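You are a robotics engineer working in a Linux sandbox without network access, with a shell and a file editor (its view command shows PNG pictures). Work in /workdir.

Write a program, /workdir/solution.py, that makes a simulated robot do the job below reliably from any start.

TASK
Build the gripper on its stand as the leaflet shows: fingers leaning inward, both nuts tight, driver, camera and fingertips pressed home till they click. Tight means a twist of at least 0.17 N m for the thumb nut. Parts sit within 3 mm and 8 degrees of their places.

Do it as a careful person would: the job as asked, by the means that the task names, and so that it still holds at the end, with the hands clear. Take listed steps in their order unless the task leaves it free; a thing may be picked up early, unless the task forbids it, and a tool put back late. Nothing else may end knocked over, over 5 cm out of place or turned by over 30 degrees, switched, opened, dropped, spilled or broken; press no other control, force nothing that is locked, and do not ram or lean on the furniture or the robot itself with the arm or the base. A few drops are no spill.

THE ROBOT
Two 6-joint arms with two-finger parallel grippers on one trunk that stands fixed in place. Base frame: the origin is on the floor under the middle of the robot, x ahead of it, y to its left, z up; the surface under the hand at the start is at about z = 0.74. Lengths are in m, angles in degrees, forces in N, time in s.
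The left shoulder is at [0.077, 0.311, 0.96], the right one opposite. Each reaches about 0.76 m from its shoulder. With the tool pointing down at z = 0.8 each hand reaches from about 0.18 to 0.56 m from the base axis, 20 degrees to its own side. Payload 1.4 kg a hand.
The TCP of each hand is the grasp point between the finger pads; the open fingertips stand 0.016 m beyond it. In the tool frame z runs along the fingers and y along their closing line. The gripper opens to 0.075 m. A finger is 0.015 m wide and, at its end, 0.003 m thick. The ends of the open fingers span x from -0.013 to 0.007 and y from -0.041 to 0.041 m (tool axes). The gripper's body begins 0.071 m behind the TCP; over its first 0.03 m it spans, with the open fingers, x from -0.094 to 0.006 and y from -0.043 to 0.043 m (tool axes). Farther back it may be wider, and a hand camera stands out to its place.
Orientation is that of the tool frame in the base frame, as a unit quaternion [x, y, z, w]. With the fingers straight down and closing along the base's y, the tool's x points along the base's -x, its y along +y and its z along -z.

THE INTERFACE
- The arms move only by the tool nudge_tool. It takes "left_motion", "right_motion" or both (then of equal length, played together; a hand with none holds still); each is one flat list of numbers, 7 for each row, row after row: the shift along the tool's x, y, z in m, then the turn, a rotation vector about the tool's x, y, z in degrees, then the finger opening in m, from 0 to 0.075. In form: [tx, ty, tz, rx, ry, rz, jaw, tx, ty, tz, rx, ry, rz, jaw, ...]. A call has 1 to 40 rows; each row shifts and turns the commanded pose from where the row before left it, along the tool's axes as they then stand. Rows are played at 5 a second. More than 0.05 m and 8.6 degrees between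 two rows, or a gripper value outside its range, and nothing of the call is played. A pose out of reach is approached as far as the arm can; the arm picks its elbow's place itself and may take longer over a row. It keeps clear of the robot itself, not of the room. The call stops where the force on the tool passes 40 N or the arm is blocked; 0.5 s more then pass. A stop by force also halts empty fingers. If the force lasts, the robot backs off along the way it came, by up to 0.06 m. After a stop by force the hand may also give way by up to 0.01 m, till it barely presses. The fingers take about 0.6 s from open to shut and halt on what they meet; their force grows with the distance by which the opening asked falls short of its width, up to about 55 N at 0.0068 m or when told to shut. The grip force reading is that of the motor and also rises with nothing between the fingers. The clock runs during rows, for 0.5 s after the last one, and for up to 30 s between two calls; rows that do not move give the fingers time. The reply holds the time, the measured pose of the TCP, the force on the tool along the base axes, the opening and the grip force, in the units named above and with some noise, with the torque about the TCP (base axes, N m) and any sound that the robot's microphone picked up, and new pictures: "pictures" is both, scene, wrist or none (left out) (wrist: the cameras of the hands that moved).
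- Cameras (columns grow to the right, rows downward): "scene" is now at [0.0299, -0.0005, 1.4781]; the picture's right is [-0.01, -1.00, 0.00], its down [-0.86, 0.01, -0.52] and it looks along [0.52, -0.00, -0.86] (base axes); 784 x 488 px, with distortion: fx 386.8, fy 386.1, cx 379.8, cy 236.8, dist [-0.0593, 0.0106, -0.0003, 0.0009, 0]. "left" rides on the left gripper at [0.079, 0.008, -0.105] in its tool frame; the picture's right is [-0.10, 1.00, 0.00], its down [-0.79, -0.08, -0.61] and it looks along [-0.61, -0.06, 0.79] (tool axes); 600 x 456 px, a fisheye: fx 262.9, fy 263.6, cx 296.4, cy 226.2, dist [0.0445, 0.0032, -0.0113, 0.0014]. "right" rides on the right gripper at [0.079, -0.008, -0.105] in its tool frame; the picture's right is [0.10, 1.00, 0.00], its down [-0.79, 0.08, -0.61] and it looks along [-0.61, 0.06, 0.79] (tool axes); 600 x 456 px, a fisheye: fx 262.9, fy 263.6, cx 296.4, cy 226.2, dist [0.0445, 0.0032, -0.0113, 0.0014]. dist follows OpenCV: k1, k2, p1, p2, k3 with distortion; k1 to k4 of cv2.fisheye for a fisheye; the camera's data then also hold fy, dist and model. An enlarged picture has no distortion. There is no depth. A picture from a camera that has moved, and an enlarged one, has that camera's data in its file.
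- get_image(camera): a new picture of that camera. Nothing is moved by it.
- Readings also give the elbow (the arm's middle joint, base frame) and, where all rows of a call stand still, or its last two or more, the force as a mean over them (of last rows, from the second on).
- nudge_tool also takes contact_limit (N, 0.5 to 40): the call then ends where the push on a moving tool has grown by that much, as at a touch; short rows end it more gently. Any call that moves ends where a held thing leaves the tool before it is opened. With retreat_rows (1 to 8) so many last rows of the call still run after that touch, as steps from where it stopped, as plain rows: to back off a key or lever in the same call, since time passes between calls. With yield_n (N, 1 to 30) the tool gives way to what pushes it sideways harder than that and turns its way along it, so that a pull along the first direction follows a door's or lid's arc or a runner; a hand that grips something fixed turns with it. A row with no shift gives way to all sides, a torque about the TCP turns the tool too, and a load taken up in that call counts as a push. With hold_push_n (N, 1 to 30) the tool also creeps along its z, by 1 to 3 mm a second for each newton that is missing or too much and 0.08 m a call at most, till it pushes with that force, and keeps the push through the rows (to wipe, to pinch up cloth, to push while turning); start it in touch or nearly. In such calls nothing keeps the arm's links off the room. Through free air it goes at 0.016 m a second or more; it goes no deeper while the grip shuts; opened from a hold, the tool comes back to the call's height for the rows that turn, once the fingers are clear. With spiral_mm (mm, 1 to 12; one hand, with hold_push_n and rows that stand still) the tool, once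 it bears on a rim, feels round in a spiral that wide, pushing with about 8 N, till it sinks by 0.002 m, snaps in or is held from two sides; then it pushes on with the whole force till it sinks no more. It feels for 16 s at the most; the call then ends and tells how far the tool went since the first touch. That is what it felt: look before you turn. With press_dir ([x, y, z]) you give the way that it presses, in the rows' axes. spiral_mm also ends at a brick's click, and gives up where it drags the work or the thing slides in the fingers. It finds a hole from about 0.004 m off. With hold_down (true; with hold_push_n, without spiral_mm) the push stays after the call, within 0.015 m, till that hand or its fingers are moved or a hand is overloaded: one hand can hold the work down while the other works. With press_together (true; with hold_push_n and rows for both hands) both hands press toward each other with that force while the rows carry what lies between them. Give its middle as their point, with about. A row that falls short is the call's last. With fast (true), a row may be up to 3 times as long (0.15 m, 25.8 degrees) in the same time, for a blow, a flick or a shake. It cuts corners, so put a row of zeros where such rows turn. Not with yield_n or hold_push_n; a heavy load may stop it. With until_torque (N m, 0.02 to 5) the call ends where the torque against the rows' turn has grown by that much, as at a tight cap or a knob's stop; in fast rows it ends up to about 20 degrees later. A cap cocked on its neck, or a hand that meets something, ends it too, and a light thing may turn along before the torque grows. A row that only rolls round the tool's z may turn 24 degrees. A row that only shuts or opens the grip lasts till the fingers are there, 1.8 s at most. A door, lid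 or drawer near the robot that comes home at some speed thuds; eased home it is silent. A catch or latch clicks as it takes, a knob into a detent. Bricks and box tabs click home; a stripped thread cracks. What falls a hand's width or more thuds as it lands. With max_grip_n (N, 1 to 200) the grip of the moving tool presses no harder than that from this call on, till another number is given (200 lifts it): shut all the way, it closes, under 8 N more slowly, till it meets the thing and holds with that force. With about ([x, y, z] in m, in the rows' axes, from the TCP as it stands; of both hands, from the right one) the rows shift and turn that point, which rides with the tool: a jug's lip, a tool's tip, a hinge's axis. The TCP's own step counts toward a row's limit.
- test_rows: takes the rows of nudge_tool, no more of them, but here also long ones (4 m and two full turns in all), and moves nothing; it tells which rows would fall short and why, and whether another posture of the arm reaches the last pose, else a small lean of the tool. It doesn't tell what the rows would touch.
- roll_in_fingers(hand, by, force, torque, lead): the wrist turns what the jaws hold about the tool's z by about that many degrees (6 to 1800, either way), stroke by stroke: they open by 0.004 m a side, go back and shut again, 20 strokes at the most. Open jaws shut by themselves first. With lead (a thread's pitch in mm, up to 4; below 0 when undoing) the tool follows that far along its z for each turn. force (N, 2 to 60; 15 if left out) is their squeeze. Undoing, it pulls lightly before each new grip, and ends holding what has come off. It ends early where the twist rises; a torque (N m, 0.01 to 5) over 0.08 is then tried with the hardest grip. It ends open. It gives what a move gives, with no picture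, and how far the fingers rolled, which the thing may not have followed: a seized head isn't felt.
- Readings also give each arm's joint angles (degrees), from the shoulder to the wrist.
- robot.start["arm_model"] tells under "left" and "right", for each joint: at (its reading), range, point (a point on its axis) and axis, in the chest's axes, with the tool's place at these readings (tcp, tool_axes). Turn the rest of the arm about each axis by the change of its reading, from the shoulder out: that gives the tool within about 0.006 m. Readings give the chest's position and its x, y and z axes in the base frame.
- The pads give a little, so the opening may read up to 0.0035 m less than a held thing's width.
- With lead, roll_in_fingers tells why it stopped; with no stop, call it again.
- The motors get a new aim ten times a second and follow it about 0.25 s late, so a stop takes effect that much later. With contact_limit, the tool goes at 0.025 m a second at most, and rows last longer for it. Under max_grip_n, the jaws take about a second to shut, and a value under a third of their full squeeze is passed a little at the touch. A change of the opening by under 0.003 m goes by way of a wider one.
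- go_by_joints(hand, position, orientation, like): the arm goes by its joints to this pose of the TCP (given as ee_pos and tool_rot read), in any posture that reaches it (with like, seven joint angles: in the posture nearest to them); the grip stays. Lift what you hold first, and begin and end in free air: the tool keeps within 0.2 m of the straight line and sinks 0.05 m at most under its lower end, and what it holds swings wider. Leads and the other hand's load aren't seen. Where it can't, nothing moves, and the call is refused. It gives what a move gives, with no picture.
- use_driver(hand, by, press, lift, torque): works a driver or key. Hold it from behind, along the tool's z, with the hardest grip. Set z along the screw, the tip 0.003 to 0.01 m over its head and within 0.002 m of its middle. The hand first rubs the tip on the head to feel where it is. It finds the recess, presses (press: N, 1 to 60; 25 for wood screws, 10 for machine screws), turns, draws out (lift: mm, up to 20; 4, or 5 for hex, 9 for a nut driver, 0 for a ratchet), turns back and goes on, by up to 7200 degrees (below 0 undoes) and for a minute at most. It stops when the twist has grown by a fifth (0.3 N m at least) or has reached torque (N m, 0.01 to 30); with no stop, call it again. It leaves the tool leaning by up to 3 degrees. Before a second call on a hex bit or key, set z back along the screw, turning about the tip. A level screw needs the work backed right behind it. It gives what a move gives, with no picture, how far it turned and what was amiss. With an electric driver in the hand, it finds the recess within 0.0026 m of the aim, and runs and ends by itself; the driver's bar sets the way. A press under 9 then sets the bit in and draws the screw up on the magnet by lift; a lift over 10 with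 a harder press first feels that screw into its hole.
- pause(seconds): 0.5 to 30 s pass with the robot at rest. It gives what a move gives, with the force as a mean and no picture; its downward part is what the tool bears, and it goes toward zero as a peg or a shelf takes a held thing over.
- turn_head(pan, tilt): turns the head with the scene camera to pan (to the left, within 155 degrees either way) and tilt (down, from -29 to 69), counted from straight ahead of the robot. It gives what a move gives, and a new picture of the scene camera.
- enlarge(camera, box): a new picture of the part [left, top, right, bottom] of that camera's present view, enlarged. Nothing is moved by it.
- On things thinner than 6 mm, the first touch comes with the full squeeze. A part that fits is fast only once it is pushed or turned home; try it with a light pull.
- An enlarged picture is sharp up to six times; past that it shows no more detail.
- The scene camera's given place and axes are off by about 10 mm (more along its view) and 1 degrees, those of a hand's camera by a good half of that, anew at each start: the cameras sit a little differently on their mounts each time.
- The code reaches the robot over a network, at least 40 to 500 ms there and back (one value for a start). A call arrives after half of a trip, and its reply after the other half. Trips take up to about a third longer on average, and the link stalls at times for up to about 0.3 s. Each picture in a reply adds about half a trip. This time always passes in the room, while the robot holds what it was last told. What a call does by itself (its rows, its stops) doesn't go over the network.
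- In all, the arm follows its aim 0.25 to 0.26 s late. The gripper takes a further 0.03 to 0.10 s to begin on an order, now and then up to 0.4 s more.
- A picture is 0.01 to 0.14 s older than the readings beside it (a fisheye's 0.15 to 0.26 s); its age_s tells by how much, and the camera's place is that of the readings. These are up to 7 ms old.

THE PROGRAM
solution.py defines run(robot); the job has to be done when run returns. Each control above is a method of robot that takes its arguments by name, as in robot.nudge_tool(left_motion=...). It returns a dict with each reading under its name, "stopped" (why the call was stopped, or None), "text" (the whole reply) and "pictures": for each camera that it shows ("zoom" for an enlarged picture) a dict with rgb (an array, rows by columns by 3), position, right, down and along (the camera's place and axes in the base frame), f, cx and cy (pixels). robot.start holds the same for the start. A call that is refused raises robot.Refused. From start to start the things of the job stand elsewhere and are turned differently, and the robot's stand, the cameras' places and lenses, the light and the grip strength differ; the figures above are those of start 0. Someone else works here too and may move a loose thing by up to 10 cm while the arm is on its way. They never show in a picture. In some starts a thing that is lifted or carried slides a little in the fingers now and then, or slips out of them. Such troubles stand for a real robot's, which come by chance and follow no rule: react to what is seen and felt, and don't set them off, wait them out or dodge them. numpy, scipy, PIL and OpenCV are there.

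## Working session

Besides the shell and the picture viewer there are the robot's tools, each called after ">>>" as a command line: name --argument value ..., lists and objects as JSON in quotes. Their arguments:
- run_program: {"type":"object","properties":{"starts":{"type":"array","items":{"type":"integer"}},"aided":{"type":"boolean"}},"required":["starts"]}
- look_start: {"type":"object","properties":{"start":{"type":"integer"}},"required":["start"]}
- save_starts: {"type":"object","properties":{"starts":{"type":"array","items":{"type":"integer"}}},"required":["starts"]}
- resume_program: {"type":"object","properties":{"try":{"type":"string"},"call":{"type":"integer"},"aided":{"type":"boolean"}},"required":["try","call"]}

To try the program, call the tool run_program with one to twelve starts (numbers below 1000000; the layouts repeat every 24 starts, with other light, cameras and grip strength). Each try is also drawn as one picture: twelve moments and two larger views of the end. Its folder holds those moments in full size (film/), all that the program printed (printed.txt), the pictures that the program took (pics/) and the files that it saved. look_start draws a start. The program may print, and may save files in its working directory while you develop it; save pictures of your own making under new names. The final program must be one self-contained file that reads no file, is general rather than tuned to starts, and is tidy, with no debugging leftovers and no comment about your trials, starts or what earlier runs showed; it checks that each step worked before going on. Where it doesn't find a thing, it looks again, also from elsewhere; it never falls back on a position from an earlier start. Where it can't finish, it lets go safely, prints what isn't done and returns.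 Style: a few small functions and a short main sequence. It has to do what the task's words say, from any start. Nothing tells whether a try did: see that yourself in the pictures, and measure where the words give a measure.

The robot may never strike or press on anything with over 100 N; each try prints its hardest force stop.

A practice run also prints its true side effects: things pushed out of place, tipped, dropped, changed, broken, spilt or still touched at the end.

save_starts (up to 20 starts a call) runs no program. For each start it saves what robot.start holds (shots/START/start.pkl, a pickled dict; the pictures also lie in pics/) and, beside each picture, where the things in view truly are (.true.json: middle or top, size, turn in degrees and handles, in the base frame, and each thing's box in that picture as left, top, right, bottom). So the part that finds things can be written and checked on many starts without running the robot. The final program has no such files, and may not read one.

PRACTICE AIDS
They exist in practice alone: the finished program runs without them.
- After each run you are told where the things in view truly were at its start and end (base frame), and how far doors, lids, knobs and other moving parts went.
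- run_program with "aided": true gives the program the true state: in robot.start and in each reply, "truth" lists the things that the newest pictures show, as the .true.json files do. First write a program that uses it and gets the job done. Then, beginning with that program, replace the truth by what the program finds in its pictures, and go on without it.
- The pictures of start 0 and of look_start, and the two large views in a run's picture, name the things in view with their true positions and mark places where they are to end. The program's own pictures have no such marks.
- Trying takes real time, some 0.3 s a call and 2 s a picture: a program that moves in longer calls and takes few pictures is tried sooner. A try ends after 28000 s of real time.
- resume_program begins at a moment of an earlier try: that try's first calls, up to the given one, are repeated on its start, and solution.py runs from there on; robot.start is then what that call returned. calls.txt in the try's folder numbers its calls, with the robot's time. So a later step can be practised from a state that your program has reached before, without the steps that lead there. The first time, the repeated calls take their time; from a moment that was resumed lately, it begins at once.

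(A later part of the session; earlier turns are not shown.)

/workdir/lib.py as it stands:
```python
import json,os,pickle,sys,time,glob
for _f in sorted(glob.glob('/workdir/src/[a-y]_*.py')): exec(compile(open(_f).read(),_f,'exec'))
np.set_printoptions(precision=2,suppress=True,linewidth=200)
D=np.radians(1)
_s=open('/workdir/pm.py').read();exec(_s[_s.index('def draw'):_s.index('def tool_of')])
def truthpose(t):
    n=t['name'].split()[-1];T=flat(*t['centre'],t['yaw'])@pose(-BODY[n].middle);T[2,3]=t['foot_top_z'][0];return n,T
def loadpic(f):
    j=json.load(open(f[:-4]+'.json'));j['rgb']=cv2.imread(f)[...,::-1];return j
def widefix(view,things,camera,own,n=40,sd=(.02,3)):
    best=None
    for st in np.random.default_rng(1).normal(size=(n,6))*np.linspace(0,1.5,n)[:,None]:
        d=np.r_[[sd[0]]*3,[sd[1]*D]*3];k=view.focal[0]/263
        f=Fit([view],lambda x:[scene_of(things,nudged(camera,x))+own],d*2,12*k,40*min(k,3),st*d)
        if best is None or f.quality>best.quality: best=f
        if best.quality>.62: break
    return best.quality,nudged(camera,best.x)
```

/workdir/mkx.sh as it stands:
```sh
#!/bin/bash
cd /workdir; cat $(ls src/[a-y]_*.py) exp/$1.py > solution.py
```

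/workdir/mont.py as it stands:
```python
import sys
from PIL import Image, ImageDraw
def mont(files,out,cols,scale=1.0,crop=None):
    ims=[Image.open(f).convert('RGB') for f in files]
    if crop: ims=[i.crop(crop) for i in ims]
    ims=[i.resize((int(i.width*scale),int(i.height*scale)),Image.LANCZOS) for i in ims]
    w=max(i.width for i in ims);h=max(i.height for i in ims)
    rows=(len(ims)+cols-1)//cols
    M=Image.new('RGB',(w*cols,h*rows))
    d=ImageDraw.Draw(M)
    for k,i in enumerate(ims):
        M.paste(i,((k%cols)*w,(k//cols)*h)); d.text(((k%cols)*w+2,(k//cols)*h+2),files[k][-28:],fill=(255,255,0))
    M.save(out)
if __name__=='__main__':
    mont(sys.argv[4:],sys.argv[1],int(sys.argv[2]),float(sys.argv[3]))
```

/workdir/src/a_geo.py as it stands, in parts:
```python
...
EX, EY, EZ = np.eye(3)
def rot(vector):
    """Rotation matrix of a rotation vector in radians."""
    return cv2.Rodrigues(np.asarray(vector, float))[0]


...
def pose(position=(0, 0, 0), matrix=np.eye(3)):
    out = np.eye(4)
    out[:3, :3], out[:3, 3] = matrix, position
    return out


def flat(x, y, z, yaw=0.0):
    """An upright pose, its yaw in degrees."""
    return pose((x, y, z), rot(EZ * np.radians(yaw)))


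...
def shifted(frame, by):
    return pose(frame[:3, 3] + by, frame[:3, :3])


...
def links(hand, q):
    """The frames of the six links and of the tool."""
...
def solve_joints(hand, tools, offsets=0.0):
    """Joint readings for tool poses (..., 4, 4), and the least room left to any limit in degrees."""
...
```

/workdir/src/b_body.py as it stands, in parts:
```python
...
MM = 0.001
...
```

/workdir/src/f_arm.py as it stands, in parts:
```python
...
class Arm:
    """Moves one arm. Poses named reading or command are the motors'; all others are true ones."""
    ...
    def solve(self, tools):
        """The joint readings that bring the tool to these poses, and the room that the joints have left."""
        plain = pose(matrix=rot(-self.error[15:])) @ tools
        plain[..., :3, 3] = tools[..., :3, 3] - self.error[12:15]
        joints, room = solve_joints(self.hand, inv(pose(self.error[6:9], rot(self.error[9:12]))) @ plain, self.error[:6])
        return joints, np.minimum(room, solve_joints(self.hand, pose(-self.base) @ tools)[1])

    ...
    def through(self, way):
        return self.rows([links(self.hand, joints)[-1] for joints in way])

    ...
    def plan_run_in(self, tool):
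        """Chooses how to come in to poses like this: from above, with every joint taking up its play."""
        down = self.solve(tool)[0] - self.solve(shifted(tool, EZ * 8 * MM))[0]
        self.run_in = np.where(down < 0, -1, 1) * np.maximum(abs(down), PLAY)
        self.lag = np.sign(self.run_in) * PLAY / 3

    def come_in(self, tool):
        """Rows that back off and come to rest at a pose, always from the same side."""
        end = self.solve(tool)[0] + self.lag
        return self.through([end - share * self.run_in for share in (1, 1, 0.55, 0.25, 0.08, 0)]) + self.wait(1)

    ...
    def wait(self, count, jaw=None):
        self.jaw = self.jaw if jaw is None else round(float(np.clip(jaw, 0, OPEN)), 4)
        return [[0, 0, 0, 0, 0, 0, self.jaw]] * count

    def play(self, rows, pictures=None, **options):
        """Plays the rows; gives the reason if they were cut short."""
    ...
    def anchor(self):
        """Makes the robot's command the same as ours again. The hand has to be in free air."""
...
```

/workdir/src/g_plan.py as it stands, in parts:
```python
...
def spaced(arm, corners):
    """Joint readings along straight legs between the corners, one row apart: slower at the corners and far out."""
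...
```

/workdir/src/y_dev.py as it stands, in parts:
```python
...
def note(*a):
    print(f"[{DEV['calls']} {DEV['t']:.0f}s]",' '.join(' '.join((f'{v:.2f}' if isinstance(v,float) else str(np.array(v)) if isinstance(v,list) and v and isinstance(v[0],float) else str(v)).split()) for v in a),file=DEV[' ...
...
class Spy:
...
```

View /workdir/tmp/m.png

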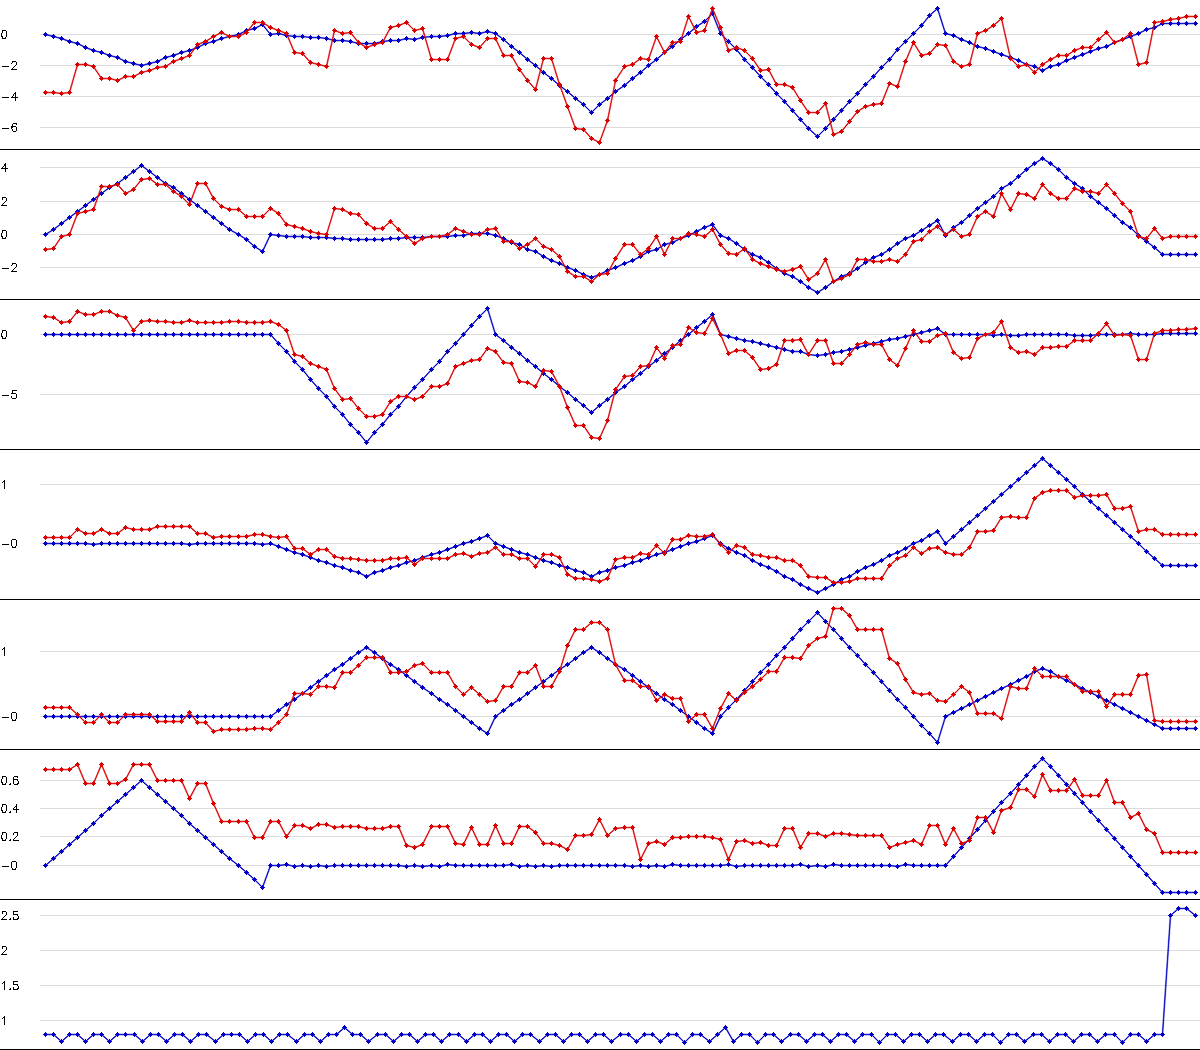

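```bash
cd /workdir && cat > t24.py <<'E'
from lib import *
L=pickle.load(open(sys.argv[1]+'/log.pkl','rb'));c=np.degrees([l[1] for l in L]);r=np.degrees([l[2] for l in L]);q=np.degrees([l[3] for l in L])
dc,dr,dq=np.diff(c,axis=0),np.diff(r,axis=0),np.diff(q,axis=0)
for j in range(6):
    m=abs(dc[:,j])<.04
    print(j,m.sum(),'corr',np.corrcoef(dc[m,j],dq[m,j])[0,1].round(2),np.corrcoef((c-q)[:-1][m,j],dq[m,j])[0,1].round(2),dq[m,j].std().round(3),dr[m,j].std().round(3),dc[m,j].std().round(3))
def tau(l):
    fr=links('right',l[2]);p=fr[-1][:3,3];ax=[2,1,1,1,2,0]
    return np.array([fr[i][:3,ax[i]]@(np.cross(p-fr[i][:3,3],l[6])+l[7]) for i in range(6)])
for i in list(range(84,125))+[140,141,142,143]: print(i,dc[i-1].round(3)*10,(c-q)[i],tau(L[i]))
E
python t24.py runs/017_start9
```

```text
0 119 corr 0.17 0.39 0.07 0.055 0.009
1 115 corr 0.01 0.35 0.073 0.082 0.011
2 113 corr -0.02 0.42 0.205 0.231 0.018
3 115 corr -0.05 0.45 0.04 0.106 0.011
4 116 corr -0.08 0.23 0.036 0.074 0.005
5 143 corr -0.16 0.51 0.041 0.061 0.007
84 [-0.04 -0.07  3.17 -0.09  0.05 -0.08] [ 0.14 -0.04  0.13 -0.13 -0.17  0.18] [ 0.55 -1.2  -1.98 -1.24  0.22  0.14]
85 [ 0.11  0.1  -0.15  1.56 -0.08  0.08] [ 0.05 -0.03 -0.19  0.03 -0.17  0.19] [ 0.24  0.08 -0.7  -0.7   0.07  0.05]
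86 [-0.03  0.07 -0.1   1.54 -0.02  0.05] [ 0.14 -0.02 -0.19  0.18 -0.18  0.19] [ 0.18  0.14 -1.18 -1.19  0.08  0.04]
87 [-0.05 -0.13  0.29  1.34  0.09 -0.06] [ 0.04 -0.03 -0.17  0.31 -0.17  0.19] [ 0.   -0.71 -2.   -1.51 -0.03  0.02]
88 [-0.02 -0.05 -0.14  1.7  -0.03 -0.04] [ 0.14 -0.04 -0.28  0.48 -0.17  0.18] [-0.01 -0.56 -2.16 -1.73  0.01  0.05]
89 [ 0.11  0.1  -0.14  1.56 -0.08  0.08] [ 0.15 -0.03 -0.49  0.64 -0.18  0.19] [ 0.12 -0.5  -2.05 -1.65  0.03  0.04]
90 [-0.07  0.06 -0.08  1.52  0.1   0.01] [ 0.14 -0.02 -0.5   0.79 -0.17  0.19] [ 0.08  0.2  -1.28 -1.34  0.03  0.02]
91 [-0.   -0.21  0.43  1.2  -0.04 -0.03] [ 0.14  0.16 -0.66  0.81 -0.17  0.19] [ 0.42 -0.19 -2.13 -1.91  0.14  0.05]
92 [-0.02  0.07 -0.1   1.54 -0.02 -0.04] [ 0.14  0.07  0.03  0.26 -0.17  0.19] [ 0.09  0.95  2.49  1.82  0.06 -0.  ]
93 [ 0.07  0.09 -0.13  1.54  0.04  0.05] [ 0.05  0.08  0.02  0.32 -0.17  0.19] [ 0.1   0.35  1.32  1.04  0.1  -0.  ]
94 [-0.02 -0.04 -0.14  1.7  -0.03 -0.04] [ 0.05  0.17 -0.09  0.49 -0.17  0.19] [ 0.28 -0.57 -1.35 -0.99  0.15  0.05]
95 [-0.02 -0.13  0.28  1.36 -0.02  0.06] [ 0.04  0.16 -0.37  0.62 -0.18  0.19] [-0.15 -0.61 -1.62 -1.19 -0.02 -0.05]
96 [-0.06  0.06 -0.08  1.52  0.09 -0.08] [ 0.04  0.06  0.13  0.38 -0.17  0.18] [ 0.22  0.99  2.55  1.85  0.11 -0.  ]
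97 [ 0.06 -0.06  0.08 -1.52 -0.09  0.08] [-0.06 -0.24  0.53  0.02 -0.18  0.19] [ 0.07  0.75  2.39  1.84  0.09 -0.03]
98 [ 0.02  0.13 -0.28 -1.36  0.02 -0.06] [-0.05 -0.13  0.01 -0.21 -0.17  0.19] [ 0.13 -0.91 -2.24 -1.61  0.05 -0.02]
99 [ 0.02  0.04  0.14 -1.7   0.03  0.04] [-0.05 -0.12  0.12 -0.38 -0.17  0.09] [ 0.04  1.23  2.07  1.3   0.04 -0.03]
100 [-0.07 -0.09  0.13 -1.54 -0.04 -0.05] [-0.06 -0.23  0.23 -0.54 -0.17  0.09] [ 0.18  0.7   1.78  1.33  0.09 -0.08]
101 [ 0.02 -0.07  0.1  -1.54  0.02  0.04] [-0.06 -0.24  0.44 -0.69 -0.17  0.19] [ 0.27 -0.14  0.45  0.54  0.11 -0.01]
102 [ 0.    0.21 -0.43 -1.2   0.04  0.03] [-0.06 -0.12  0.4  -0.71 -0.07  0.09] [-0.01 -1.   -1.32 -0.67  0.02 -0.03]
103 [ 0.07 -0.06  0.08 -1.52 -0.1  -0.01] [-0.05 -0.22  0.41 -0.86 -0.08  0.09] [-0.15 -0.18  0.31  0.44 -0.04 -0.03]
104 [-0.11 -0.1   0.15 -1.57  0.08 -0.08] [-0.06 -0.23  0.42 -1.02 -0.07  0.08] [ 0.11  0.13  0.6   0.54  0.06 -0.07]
105 [ 0.02 -0.07  0.1  -1.55  0.02  0.04] [ 0.04 -0.14 -0.07 -0.27 -0.17  0.19] [-0.28 -0.66 -2.49 -1.95 -0.08  0.  ]
106 [ 0.04  0.25 -0.26 -1.5  -0.08  0.06] [ 0.04 -0.02 -0.29 -0.22 -0.18  0.19] [ 0.19 -0.59 -1.92 -1.44  0.09  0.05]
107 [ 0.03 -0.07  0.1  -1.54  0.02 -0.05] [ 0.05 -0.12  0.02 -0.38 -0.17  0.19] [0.39 0.72 1.68 1.21 0.14 0.02]
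108 [-0.11 -0.1   0.15 -1.57  0.08 -0.08] [ 0.04 -0.13  0.33 -0.53 -0.17  0.18] [ 0.19  0.79  1.7   1.16  0.06 -0.02]
109 [ 0.06 -0.06  0.09 -1.53 -0.09  0.08] [ 0.04 -0.14  0.14 -0.59 -0.18  0.19] [-0.23 -0.26 -1.56 -1.29 -0.07  0.02]
110 [ 0.01  0.12 -0.27 -1.36  0.03  0.03] [-0.06 -0.13  0.11 -0.62 -0.07  0.19] [ 0.09  0.05 -0.15 -0.13  0.06 -0.01]
111 [ 0.02  0.02 -0.05 -1.38  0.04  0.04] [-0.06 -0.13  0.21 -0.76 -0.07  0.2 ] [-0.25  1.08  2.25  1.57 -0.06 -0.07]
112 [-0.09 -0.07  0.25  4.25  0.03 -0.15] [ 0.04 -0.03  0.13 -0.34 -0.17  0.18] [-0.07 -0.84 -1.85 -1.27 -0.    0.06]
113 [ 0.08  0.16 -0.26  0.14  1.48  0.07] [-0.06 -0.02 -0.19 -0.12  0.08  0.19] [ 0.28 -0.8  -2.15 -1.57  0.08  0.02]
114 [-0.04 -0.18  0.13  0.08  1.53 -0.03] [-0.06 -0.04 -0.38 -0.01  0.14  0.18] [-0.08 -0.39 -2.36 -1.96 -0.06  0.03]
115 [-0.05  0.04 -0.06 -0.05  1.52 -0.05] [-0.06 -0.03 -0.39 -0.02  0.29  0.18] [ 0.06 -0.58 -2.52 -2.02  0.   -0.02]
116 [ 0.13 -0.02  0.1  -0.03  1.36  0.12] [-0.05 -0.13  0.02  0.08  0.32  0.19] [-0.28  1.25  2.13  1.3  -0.16 -0.08]
117 [-0.06  0.13 -0.22  0.12  1.54 -0.05] [-0.06 -0.12  0.1   0.09  0.48  0.19] [-0.08  0.9   2.02  1.4  -0.05 -0.09]
118 [-0.04 -0.15  0.32 -0.23  1.52 -0.04] [ 0.04 -0.14  0.13  0.07  0.53  0.18] [-0.24  1.31  2.48  1.59 -0.13 -0.07]
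119 [ 0.08  0.16 -0.26  0.14  1.48  0.07] [-0.05 -0.12  0.41 -0.02  0.58  0.19] [-0.06  0.96  2.77  2.09 -0.08 -0.06]
120 [-0.04 -0.06  0.16 -0.07  1.53 -0.04] [-0.06 -0.03 -0.18 -0.03  0.53  0.09] [-0.32 -0.5  -1.69 -1.29 -0.2  -0.05]
121 [-0.05  0.04 -0.06 -0.05  1.52 -0.05] [-0.16 -0.12 -0.18 -0.03  0.68  0.08] [-0.25  0.77  1.19  0.71 -0.16 -0.09]
122 [ 0.1  -0.16  0.09  0.1   1.47  0.09] [-0.15 -0.04 -0.17 -0.02  0.83  0.09] [ 0.27  0.12 -0.28 -0.31  0.04  0.03]
123 [-0.06  0.13 -0.22  0.12  1.54 -0.05] [ 0.04 -0.03 -0.29 -0.01  0.48  0.09] [-0.05 -1.32 -2.53 -1.65 -0.06 -0.  ]
124 [-0.04 -0.15  0.32 -0.23  1.52 -0.04] [-0.06 -0.14 -0.06 -0.03  0.63  0.08] [-0.44  1.01  1.87  1.2  -0.19 -0.08]
140 [0. 0. 0. 0. 0. 0.] [ 0.14 -0.12  0.21 -0.02 -0.62  0.18] [ 0.02  0.56  1.24  0.84  0.02 -0.05]
141 [0. 0. 0. 0. 0. 0.] [ 0.14 -0.12  0.21 -0.02 -0.62  0.18] [ 0.02  0.44  1.01  0.69  0.05 -0.  ]
142 [0. 0. 0. 0. 0. 0.] [ 0.14 -0.12  0.21 -0.02 -0.62  0.18] [ 0.03  0.35  0.83  0.56  0.05 -0.02]
143 [0. 0. 0. 0. 0. 0.] [ 0.14 -0.12  0.21 -0.02 -0.62  0.18] [ 0.04  0.25  0.63  0.44  0.06 -0.02]
```

```bash
cd /workdir && cat > exp/e8.py <<'E'

def run(robot):
    robot=Spy(robot);arm=Arm(robot,'right');arm.anchor();L=[];rng=np.random.default_rng(0)
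    for T in (flat(.40,-.2,.87,10)@pose(matrix=rot(EY*np.radians(180-15))),flat(.53,-.3,.85,-10)@pose(matrix=rot(EY*np.radians(180-32)))):
        arm.play(arm.through(spaced(arm,[solve_joints('right',arm.command)[0],arm.solve(T)[0]])[1:])+arm.wait(3))
        for name,up,st in (('A',6,1),('B',6,3),('C',15,3),('D',0,0),('E',15,1),('F',15,7.5),('G',0,1)):
            E=[]
            for k in range(10):
                U=shifted(T,rng.normal(size=3)*(.0007,.0007,0))
                if name=='D': arm.plan_run_in(U);arm.play(arm.come_in(U))
                elif name=='G': arm.play(arm.rows([U]))
                else:
                    rows=arm.rows([shifted(U,EZ*up*MM)])+arm.wait(1)
                    arm.play(rows+arm.rows([shifted(U,EZ*h*MM) for h in np.arange(up-st,-.01,-st)]))
                E.append((arm.reading-U)[:3,3]*1000)
            E=np.array(E)[1:];note(name,E.mean(0),E.std(0))
E
./mkx.sh e8
```

```text
(no output)
```

>>> run_program --starts '[9,2]' --aided true

```text
start 9: the program ran to its end; ended at 278 s after 143 calls; force stops 0; side effects: none; picture: runs/018_start9/film.png
truly, at the start (base frame, m): gear motor middle [0.564, 0.199, 0.772], turned -116.0 degrees; guide channel middle [0.32, 0.366, 0.748], turned -8.0 degrees; pinion middle [0.599, -0.051, 0.751], turned 91.0 degrees; slotted cover middle [0.416, -0.454, 0.744], turned -73.0 degrees; toothed slider middle [0.323, 0.177, 0.757], turned 158.0 degrees; gripper finger middle [0.525, -0.114, 0.774], turned -61.0 degrees; toothed slider middle [0.323, 0.079, 0.757], turned -88.0 degrees; gripper finger middle [0.285, -0.361, 0.774], turned -146.0 degrees; motor driver middle [0.331, 0.265, 0.756], turned -94.0 degrees; thumb nut middle [0.256, -0.204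, 0.747], turned -7.0 degrees; rubber fingertip middle [0.372, -0.257, 0.753], turned 99.0 degrees; thumb nut middle [0.394, 0.058, 0.747], turned -1.0 degrees; rubber fingertip middle [0.504, -0.247, 0.753], turned 61.0 degrees; palm camera middle [0.313, -0.116, 0.754], turned -130.0 degrees
truly, at the end (base frame, m): gear motor middle [0.564, 0.199, 0.772], turned -116.0 degrees; guide channel middle [0.32, 0.366, 0.748], turned -8.0 degrees; pinion middle [0.599, -0.051, 0.751], turned 91.0 degrees; slotted cover middle [0.416, -0.454, 0.744], turned -73.0 degrees; toothed slider middle [0.323, 0.177, 0.757], turned 158.0 degrees; gripper finger middle [0.525, -0.114, 0.774], turned -61.0 degrees; toothed slider middle [0.323, 0.079, 0.757], turned -88.0 degrees; gripper finger middle [0.285, -0.361, 0.774], turned -146.0 degrees; motor driver middle [0.331, 0.265, 0.756], turned -94.0 degrees; thumb nut middle [0.256, -0.204, 0.747], turned -7.0 degrees; rubber fingertip middle [0.372, -0.257, 0.753], turned 99.0 degrees; thumb nut middle [0.394, 0.058, 0.747], turned -1.0 degrees; rubber fingertip middle [0.504, -0.247, 0.753], turned 61.0 degrees; palm camera middle [0.313, -0.116, 0.754], turned -130.0 degrees; leaflet middle [0.74, -0.171, 0.873], turned -93.0 degrees; hex key set middle [0.765, -0.52, 0.754], turned -75.0 degrees

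start 2: the program ran to its end; ended at 303 s after 143 calls; force stops 0; side effects: none; picture: runs/018_start2/film.png
truly, at the start (base frame, m): gear motor middle [0.519, 0.202, 0.772], turned 170.0 degrees; guide channel middle [0.311, 0.321, 0.748], turned 92.0 degrees; pinion middle [0.332, -0.038, 0.751], turned 96.0 degrees; slotted cover middle [0.341, -0.331, 0.744], turned -157.0 degrees; toothed slider middle [0.439, 0.163, 0.757], turned -2.0 degrees; gripper finger middle [0.36, -0.162, 0.774], turned -119.0 degrees; toothed slider middle [0.489, 0.426, 0.757], turned 137.0 degrees; gripper finger middle [0.384, -0.458, 0.774], turned 160.0 degrees; motor driver middle [0.568, 0.137, 0.756], turned -145.0 degrees; thumb nut middle [0.383, 0.022, 0.747], turned -120.0 degrees; rubber fingertip middle [0.503, -0.23, 0.753], turned 109.0 degrees; thumb nut middle [0.464, -0.186, 0.747], turned -163.0 degrees; rubber fingertip middle [0.491, -0.331, 0.753], turned -54.0 degrees; palm camera middle [0.608, 0.262, 0.754], turned -154.0 degrees
truly, at the end (base frame, m): gear motor middle [0.519, 0.202, 0.772], turned 170.0 degrees; guide channel middle [0.311, 0.321, 0.748], turned 92.0 degrees; pinion middle [0.332, -0.038, 0.751], turned 96.0 degrees; slotted cover middle [0.341, -0.331, 0.744], turned -157.0 degrees; toothed slider middle [0.439, 0.163, 0.757], turned -2.0 degrees; gripper finger middle [0.36, -0.162, 0.774], turned -119.0 degrees; toothed slider middle [0.489, 0.426, 0.757], turned 137.0 degrees; gripper finger middle [0.384, -0.458, 0.774], turned 160.0 degrees; motor driver middle [0.568, 0.137, 0.756], turned -145.0 degrees; thumb nut middle [0.383, 0.022, 0.747], turned -120.0 degrees; rubber fingertip middle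 [0.503, -0.23, 0.753], turned 109.0 degrees; thumb nut middle [0.464, -0.186, 0.747], turned -163.0 degrees; rubber fingertip middle [0.491, -0.331, 0.753], turned -54.0 degrees; palm camera middle [0.608, 0.262, 0.754], turned -154.0 degrees; leaflet middle [0.718, -0.04, 0.873], turned -92.0 degrees; hex key set middle [0.815, -0.42, 0.754], turned -75.0 degrees
```

```bash
cd /workdir && cat runs/018_start*/out.txt
```

```text
[12 27s] A [-1.43 0.8 1.29] [0.45 0.52 0.26]
[22 43s] B [-1.67 0.74 1.54] [0.86 0.35 0.8 ]
[32 64s] C [-1.72 0.48 1.81] [0.45 0.22 0.64]
[42 86s] D [-1.62 0.83 -1.68] [0.54 0.33 0.38]
[52 127s] E [-1.05 -0.5 1.42] [0.55 0.47 0.39]
[62 142s] F [-1.54 -0.77 1.33] [0.38 0.5 0.73]
[72 152s] G [-1.14 -0.63 -0.13] [0.55 0.33 0.45]
[83 178s] A [-1.09 0.62 1.02] [0.57 0.54 0.51]
[93 194s] B [-0.81 0.33 1.38] [0.62 0.31 0.58]
[103 215s] C [-1.17 0.69 2.11] [0.43 0.39 0.42]
[113 237s] D [-1.99 1.3 -2.71] [0.76 0.21 0.95]
[123 278s] E [-1.45 -0.24 1.84] [0.32 0.45 0.45]
[133 294s] F [-2.71 -0.36 1.38] [0.71 0.6 0.55]
[143 303s] G [-2.04 -0.33 -0.24] [0.55 0.41 0.5 ]
[12 25s] A [-0.81 0.04 1.36] [0.39 0.25 0.37]
[22 39s] B [-1. -0.19 1.34] [0.52 0.37 0.75]
[32 58s] C [-1.11 -0.32 1.92] [0.31 0.13 0.43]
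[42 78s] D [-1.54 0.54 -1.67] [0.33 0.38 0.32]
[52 118s] E [-0.79 -0.63 1.76] [0.44 0.35 0.4 ]
[62 132s] F [-1.54 -0.89 2.06] [0.4 0.32 0.39]
[72 139s] G [-1.2 -0.61 0.44] [0.73 0.32 0.72]
[83 163s] A [-0.98 0.34 1.1 ] [0.59 0.38 0.87]
[93 177s] B [-1.23 0.29 0.78] [0.68 0.48 0.82]
[103 197s] C [-1.66 0.29 1.56] [0.33 0.33 0.26]
[113 216s] D [-1.8 1.65 -2.11] [0.32 0.43 0.45]
[123 256s] E [-1.03 -0.35 1.93] [0.42 0.32 0.38]
[133 270s] F [-1.89 0.28 1.68] [0.51 0.38 0.29]
[143 278s] G [-1.92 -0.25 -0.64] [0.75 0.47 0.73]
```

```bash
cd /workdir && grep "fix\|held\|pick\|refit" runs/016_start9/out.txt | tail -22 | cut -c1-150; rm -f tmp/m.png; python mont.py tmp/m.png 3 0.7 runs/016_start9/f{19,21,22,24,27}.jpg runs/016_start3/f41.jpg;  grep "fix\|held" runs/016_start3/out.txt | awk -F'[][ ]' '$2>100 && $2<112' | cut -c1-150
```

```text
[50 68s] fix 16 left zoom 0.76 [-0.32 -0.09 -0.21] [-0.02 0.03 -0.03]
[51 76s] fix 17 left fisheye 0.75 [ 0.6 1.08 -1.22] [ 0.01 -0.11 -0.24]
[51 76s] refit motor [ 0.05 -0.03 -0.03] -0.74 [0.84 0.84]
[51 76s] pick 0 [-2.24 -2.57 57.33] [-0.46 0.04 0.35] lag [-0. 0.4 -0.2 -0.3 0.6 -0.7] b 62 F [-0.2 0.3 2.4] q 0.75
[52 80s] fix 18 left fisheye 0.75 [-0.13 -0.54 -0.86] [0.06 0.04 0.1 ]
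[52 80s] refit motor [ 0.1 -0.01 -0.04] -0.34 [0.77 0.77]
[52 80s] pick 1 [-0.34 1.37 -3.81] [0.4 0.13 0.45] lag [-0.1 0.3 -0.2 -0.1 0.8 -0.7] b 65 F [-0.6 1. 3.2] q 0.75
[55 91s] fix 19 left fisheye 0.72 [ 0.89 -1.31 0.02] [0.25 0.02 0.05]
[56 91s] fix 20 left zoom 0.64 [-0.19 -0.57 0.18] [-0.18 0.04 -0.07]
[56 91s] held 0.57 [-0.44 0.21 2.18] [-0.45 3.46 0.16]
[58 94s] fix 21 left zoom 0.64 [-0.19 -0.42 0.11] [-0.07 -0.03 -0.14]
[58 94s] held 0.57 [ 0.06 -0.01 0.1 ] [-0.01 -0.18 0.01]
[60 96s] fix 22 left zoom 0.68 [-0.04 0.29 0.52] [-0.09 0. 0. ]
[60 96s] held 0.65 [ 0.59 0.03 -0.24] [ 0.09 -2.53 0. ]
[62 99s] fix 23 left zoom 0.65 [ 0.22 -0.56 -0.59] [ 0.03 -0.01 -0.02]
[62 99s] held 0.63 [ 1.08 0.08 -0.84] [-0.01 -0.82 0. ]
[64 101s] fix 24 left zoom 0.68 [-0.45 -0.1 0.17] [-0.03 0.17 0. ]
[64 101s] held 0.66 [-0.6 -0.03 0.52] [ 0.01 -0.19 0.08]
[66 104s] fix 25 left zoom 0.67 [ 0.67 -0.07 -0.43] [ 0.03 -0.11 -0.04]
[66 104s] held 0.64 [ 0.59 0.03 -0.55] [-0.01 0.12 0.02]
[68 106s] fix 26 left zoom 0.64 [-0.36 -0.32 0.6 ] [ 0.18 0.11 -0.13]
[68 106s] held 0.63 [-0.06 -0.02 0.06] [ 0.04 -0.07 -0.03]
[101 251s] fix 44 right zoom 0.75 [ 0.55 -0.85 0.71] [-0.12 -0.1 -0.15]
[101 251s] held 0.59 [-0.04 0.14 0.15] [ 0.44 -0.95 0.15]
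[103 255s] fix 45 right zoom 0.73 [ 0.25 -0.31 0.03] [-0.04 -0.01 -0.02]
[103 255s] held 0.55 [-0.11 -0.02 -0.09] [ 0.14 -1.12 0.32]
[105 258s] fix 46 right zoom 0.76 [ 0.12 0.01 -0.07] [-0.05 -0.06 -0.01]
[105 258s] held 0.61 [ 0.66 -0.03 -2.26] [-0.07 -4.46 0.23]
[107 262s] fix 47 right zoom 0.76 [-0.73 -2.13 0.43] [-0.59 0.27 0.02]
[107 262s] held 0.92 [-1.04 -0.01 0.87] [-0.17 5.43 0.09]
[109 266s] fix 48 right zoom 0.71 [-0.4 -0.73 -0.07] [-0.11 0.01 -0.03]
[109 266s] held 0.90 [-0.18 0.01 0.28] [-0.05 0.18 -0.04]
[111 269s] fix 49 right zoom 0.72 [0.75 0.64 0.04] [ 0.08 0.07 -0.06]
[111 269s] held 0.91 [-0.01 0.01 -0.01] [-0.03 -0.02 -0.06]Traceback (most recent call last):
  File "/workdir/mont.py", line 15, in <module>
    mont(sys.argv[4:],sys.argv[1],int(sys.argv[2]),float(sys.argv[3]))
    ~~~~^^^^^^^^^^^^^^^^^^^^^^^^^^^^^^^^^^^^^^^^^^^^^^^^^^^^^^^^^^^^^^
  File "/workdir/mont.py", line 4, in mont
    ims=[Image.open(f).convert('RGB') for f in files]
         ~~~~~~~~~~^^^
    fp = builtins.open(filename, "rb")
FileNotFoundError: [Errno 2] No such file or directory: 'runs/016_start9/f27.jpg'
```

View /workdir/tmp/m.png

```text
The path /workdir/tmp/m.png does not exist. Please provide a valid path.
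```

```bash
cd /workdir && rm -f tmp/m.png; python mont.py tmp/m.png 3 0.75 runs/016_start9/f{20,22,25}.jpg runs/016_start3/f{44,46,48}.jpg
```

```text
(no output)
```

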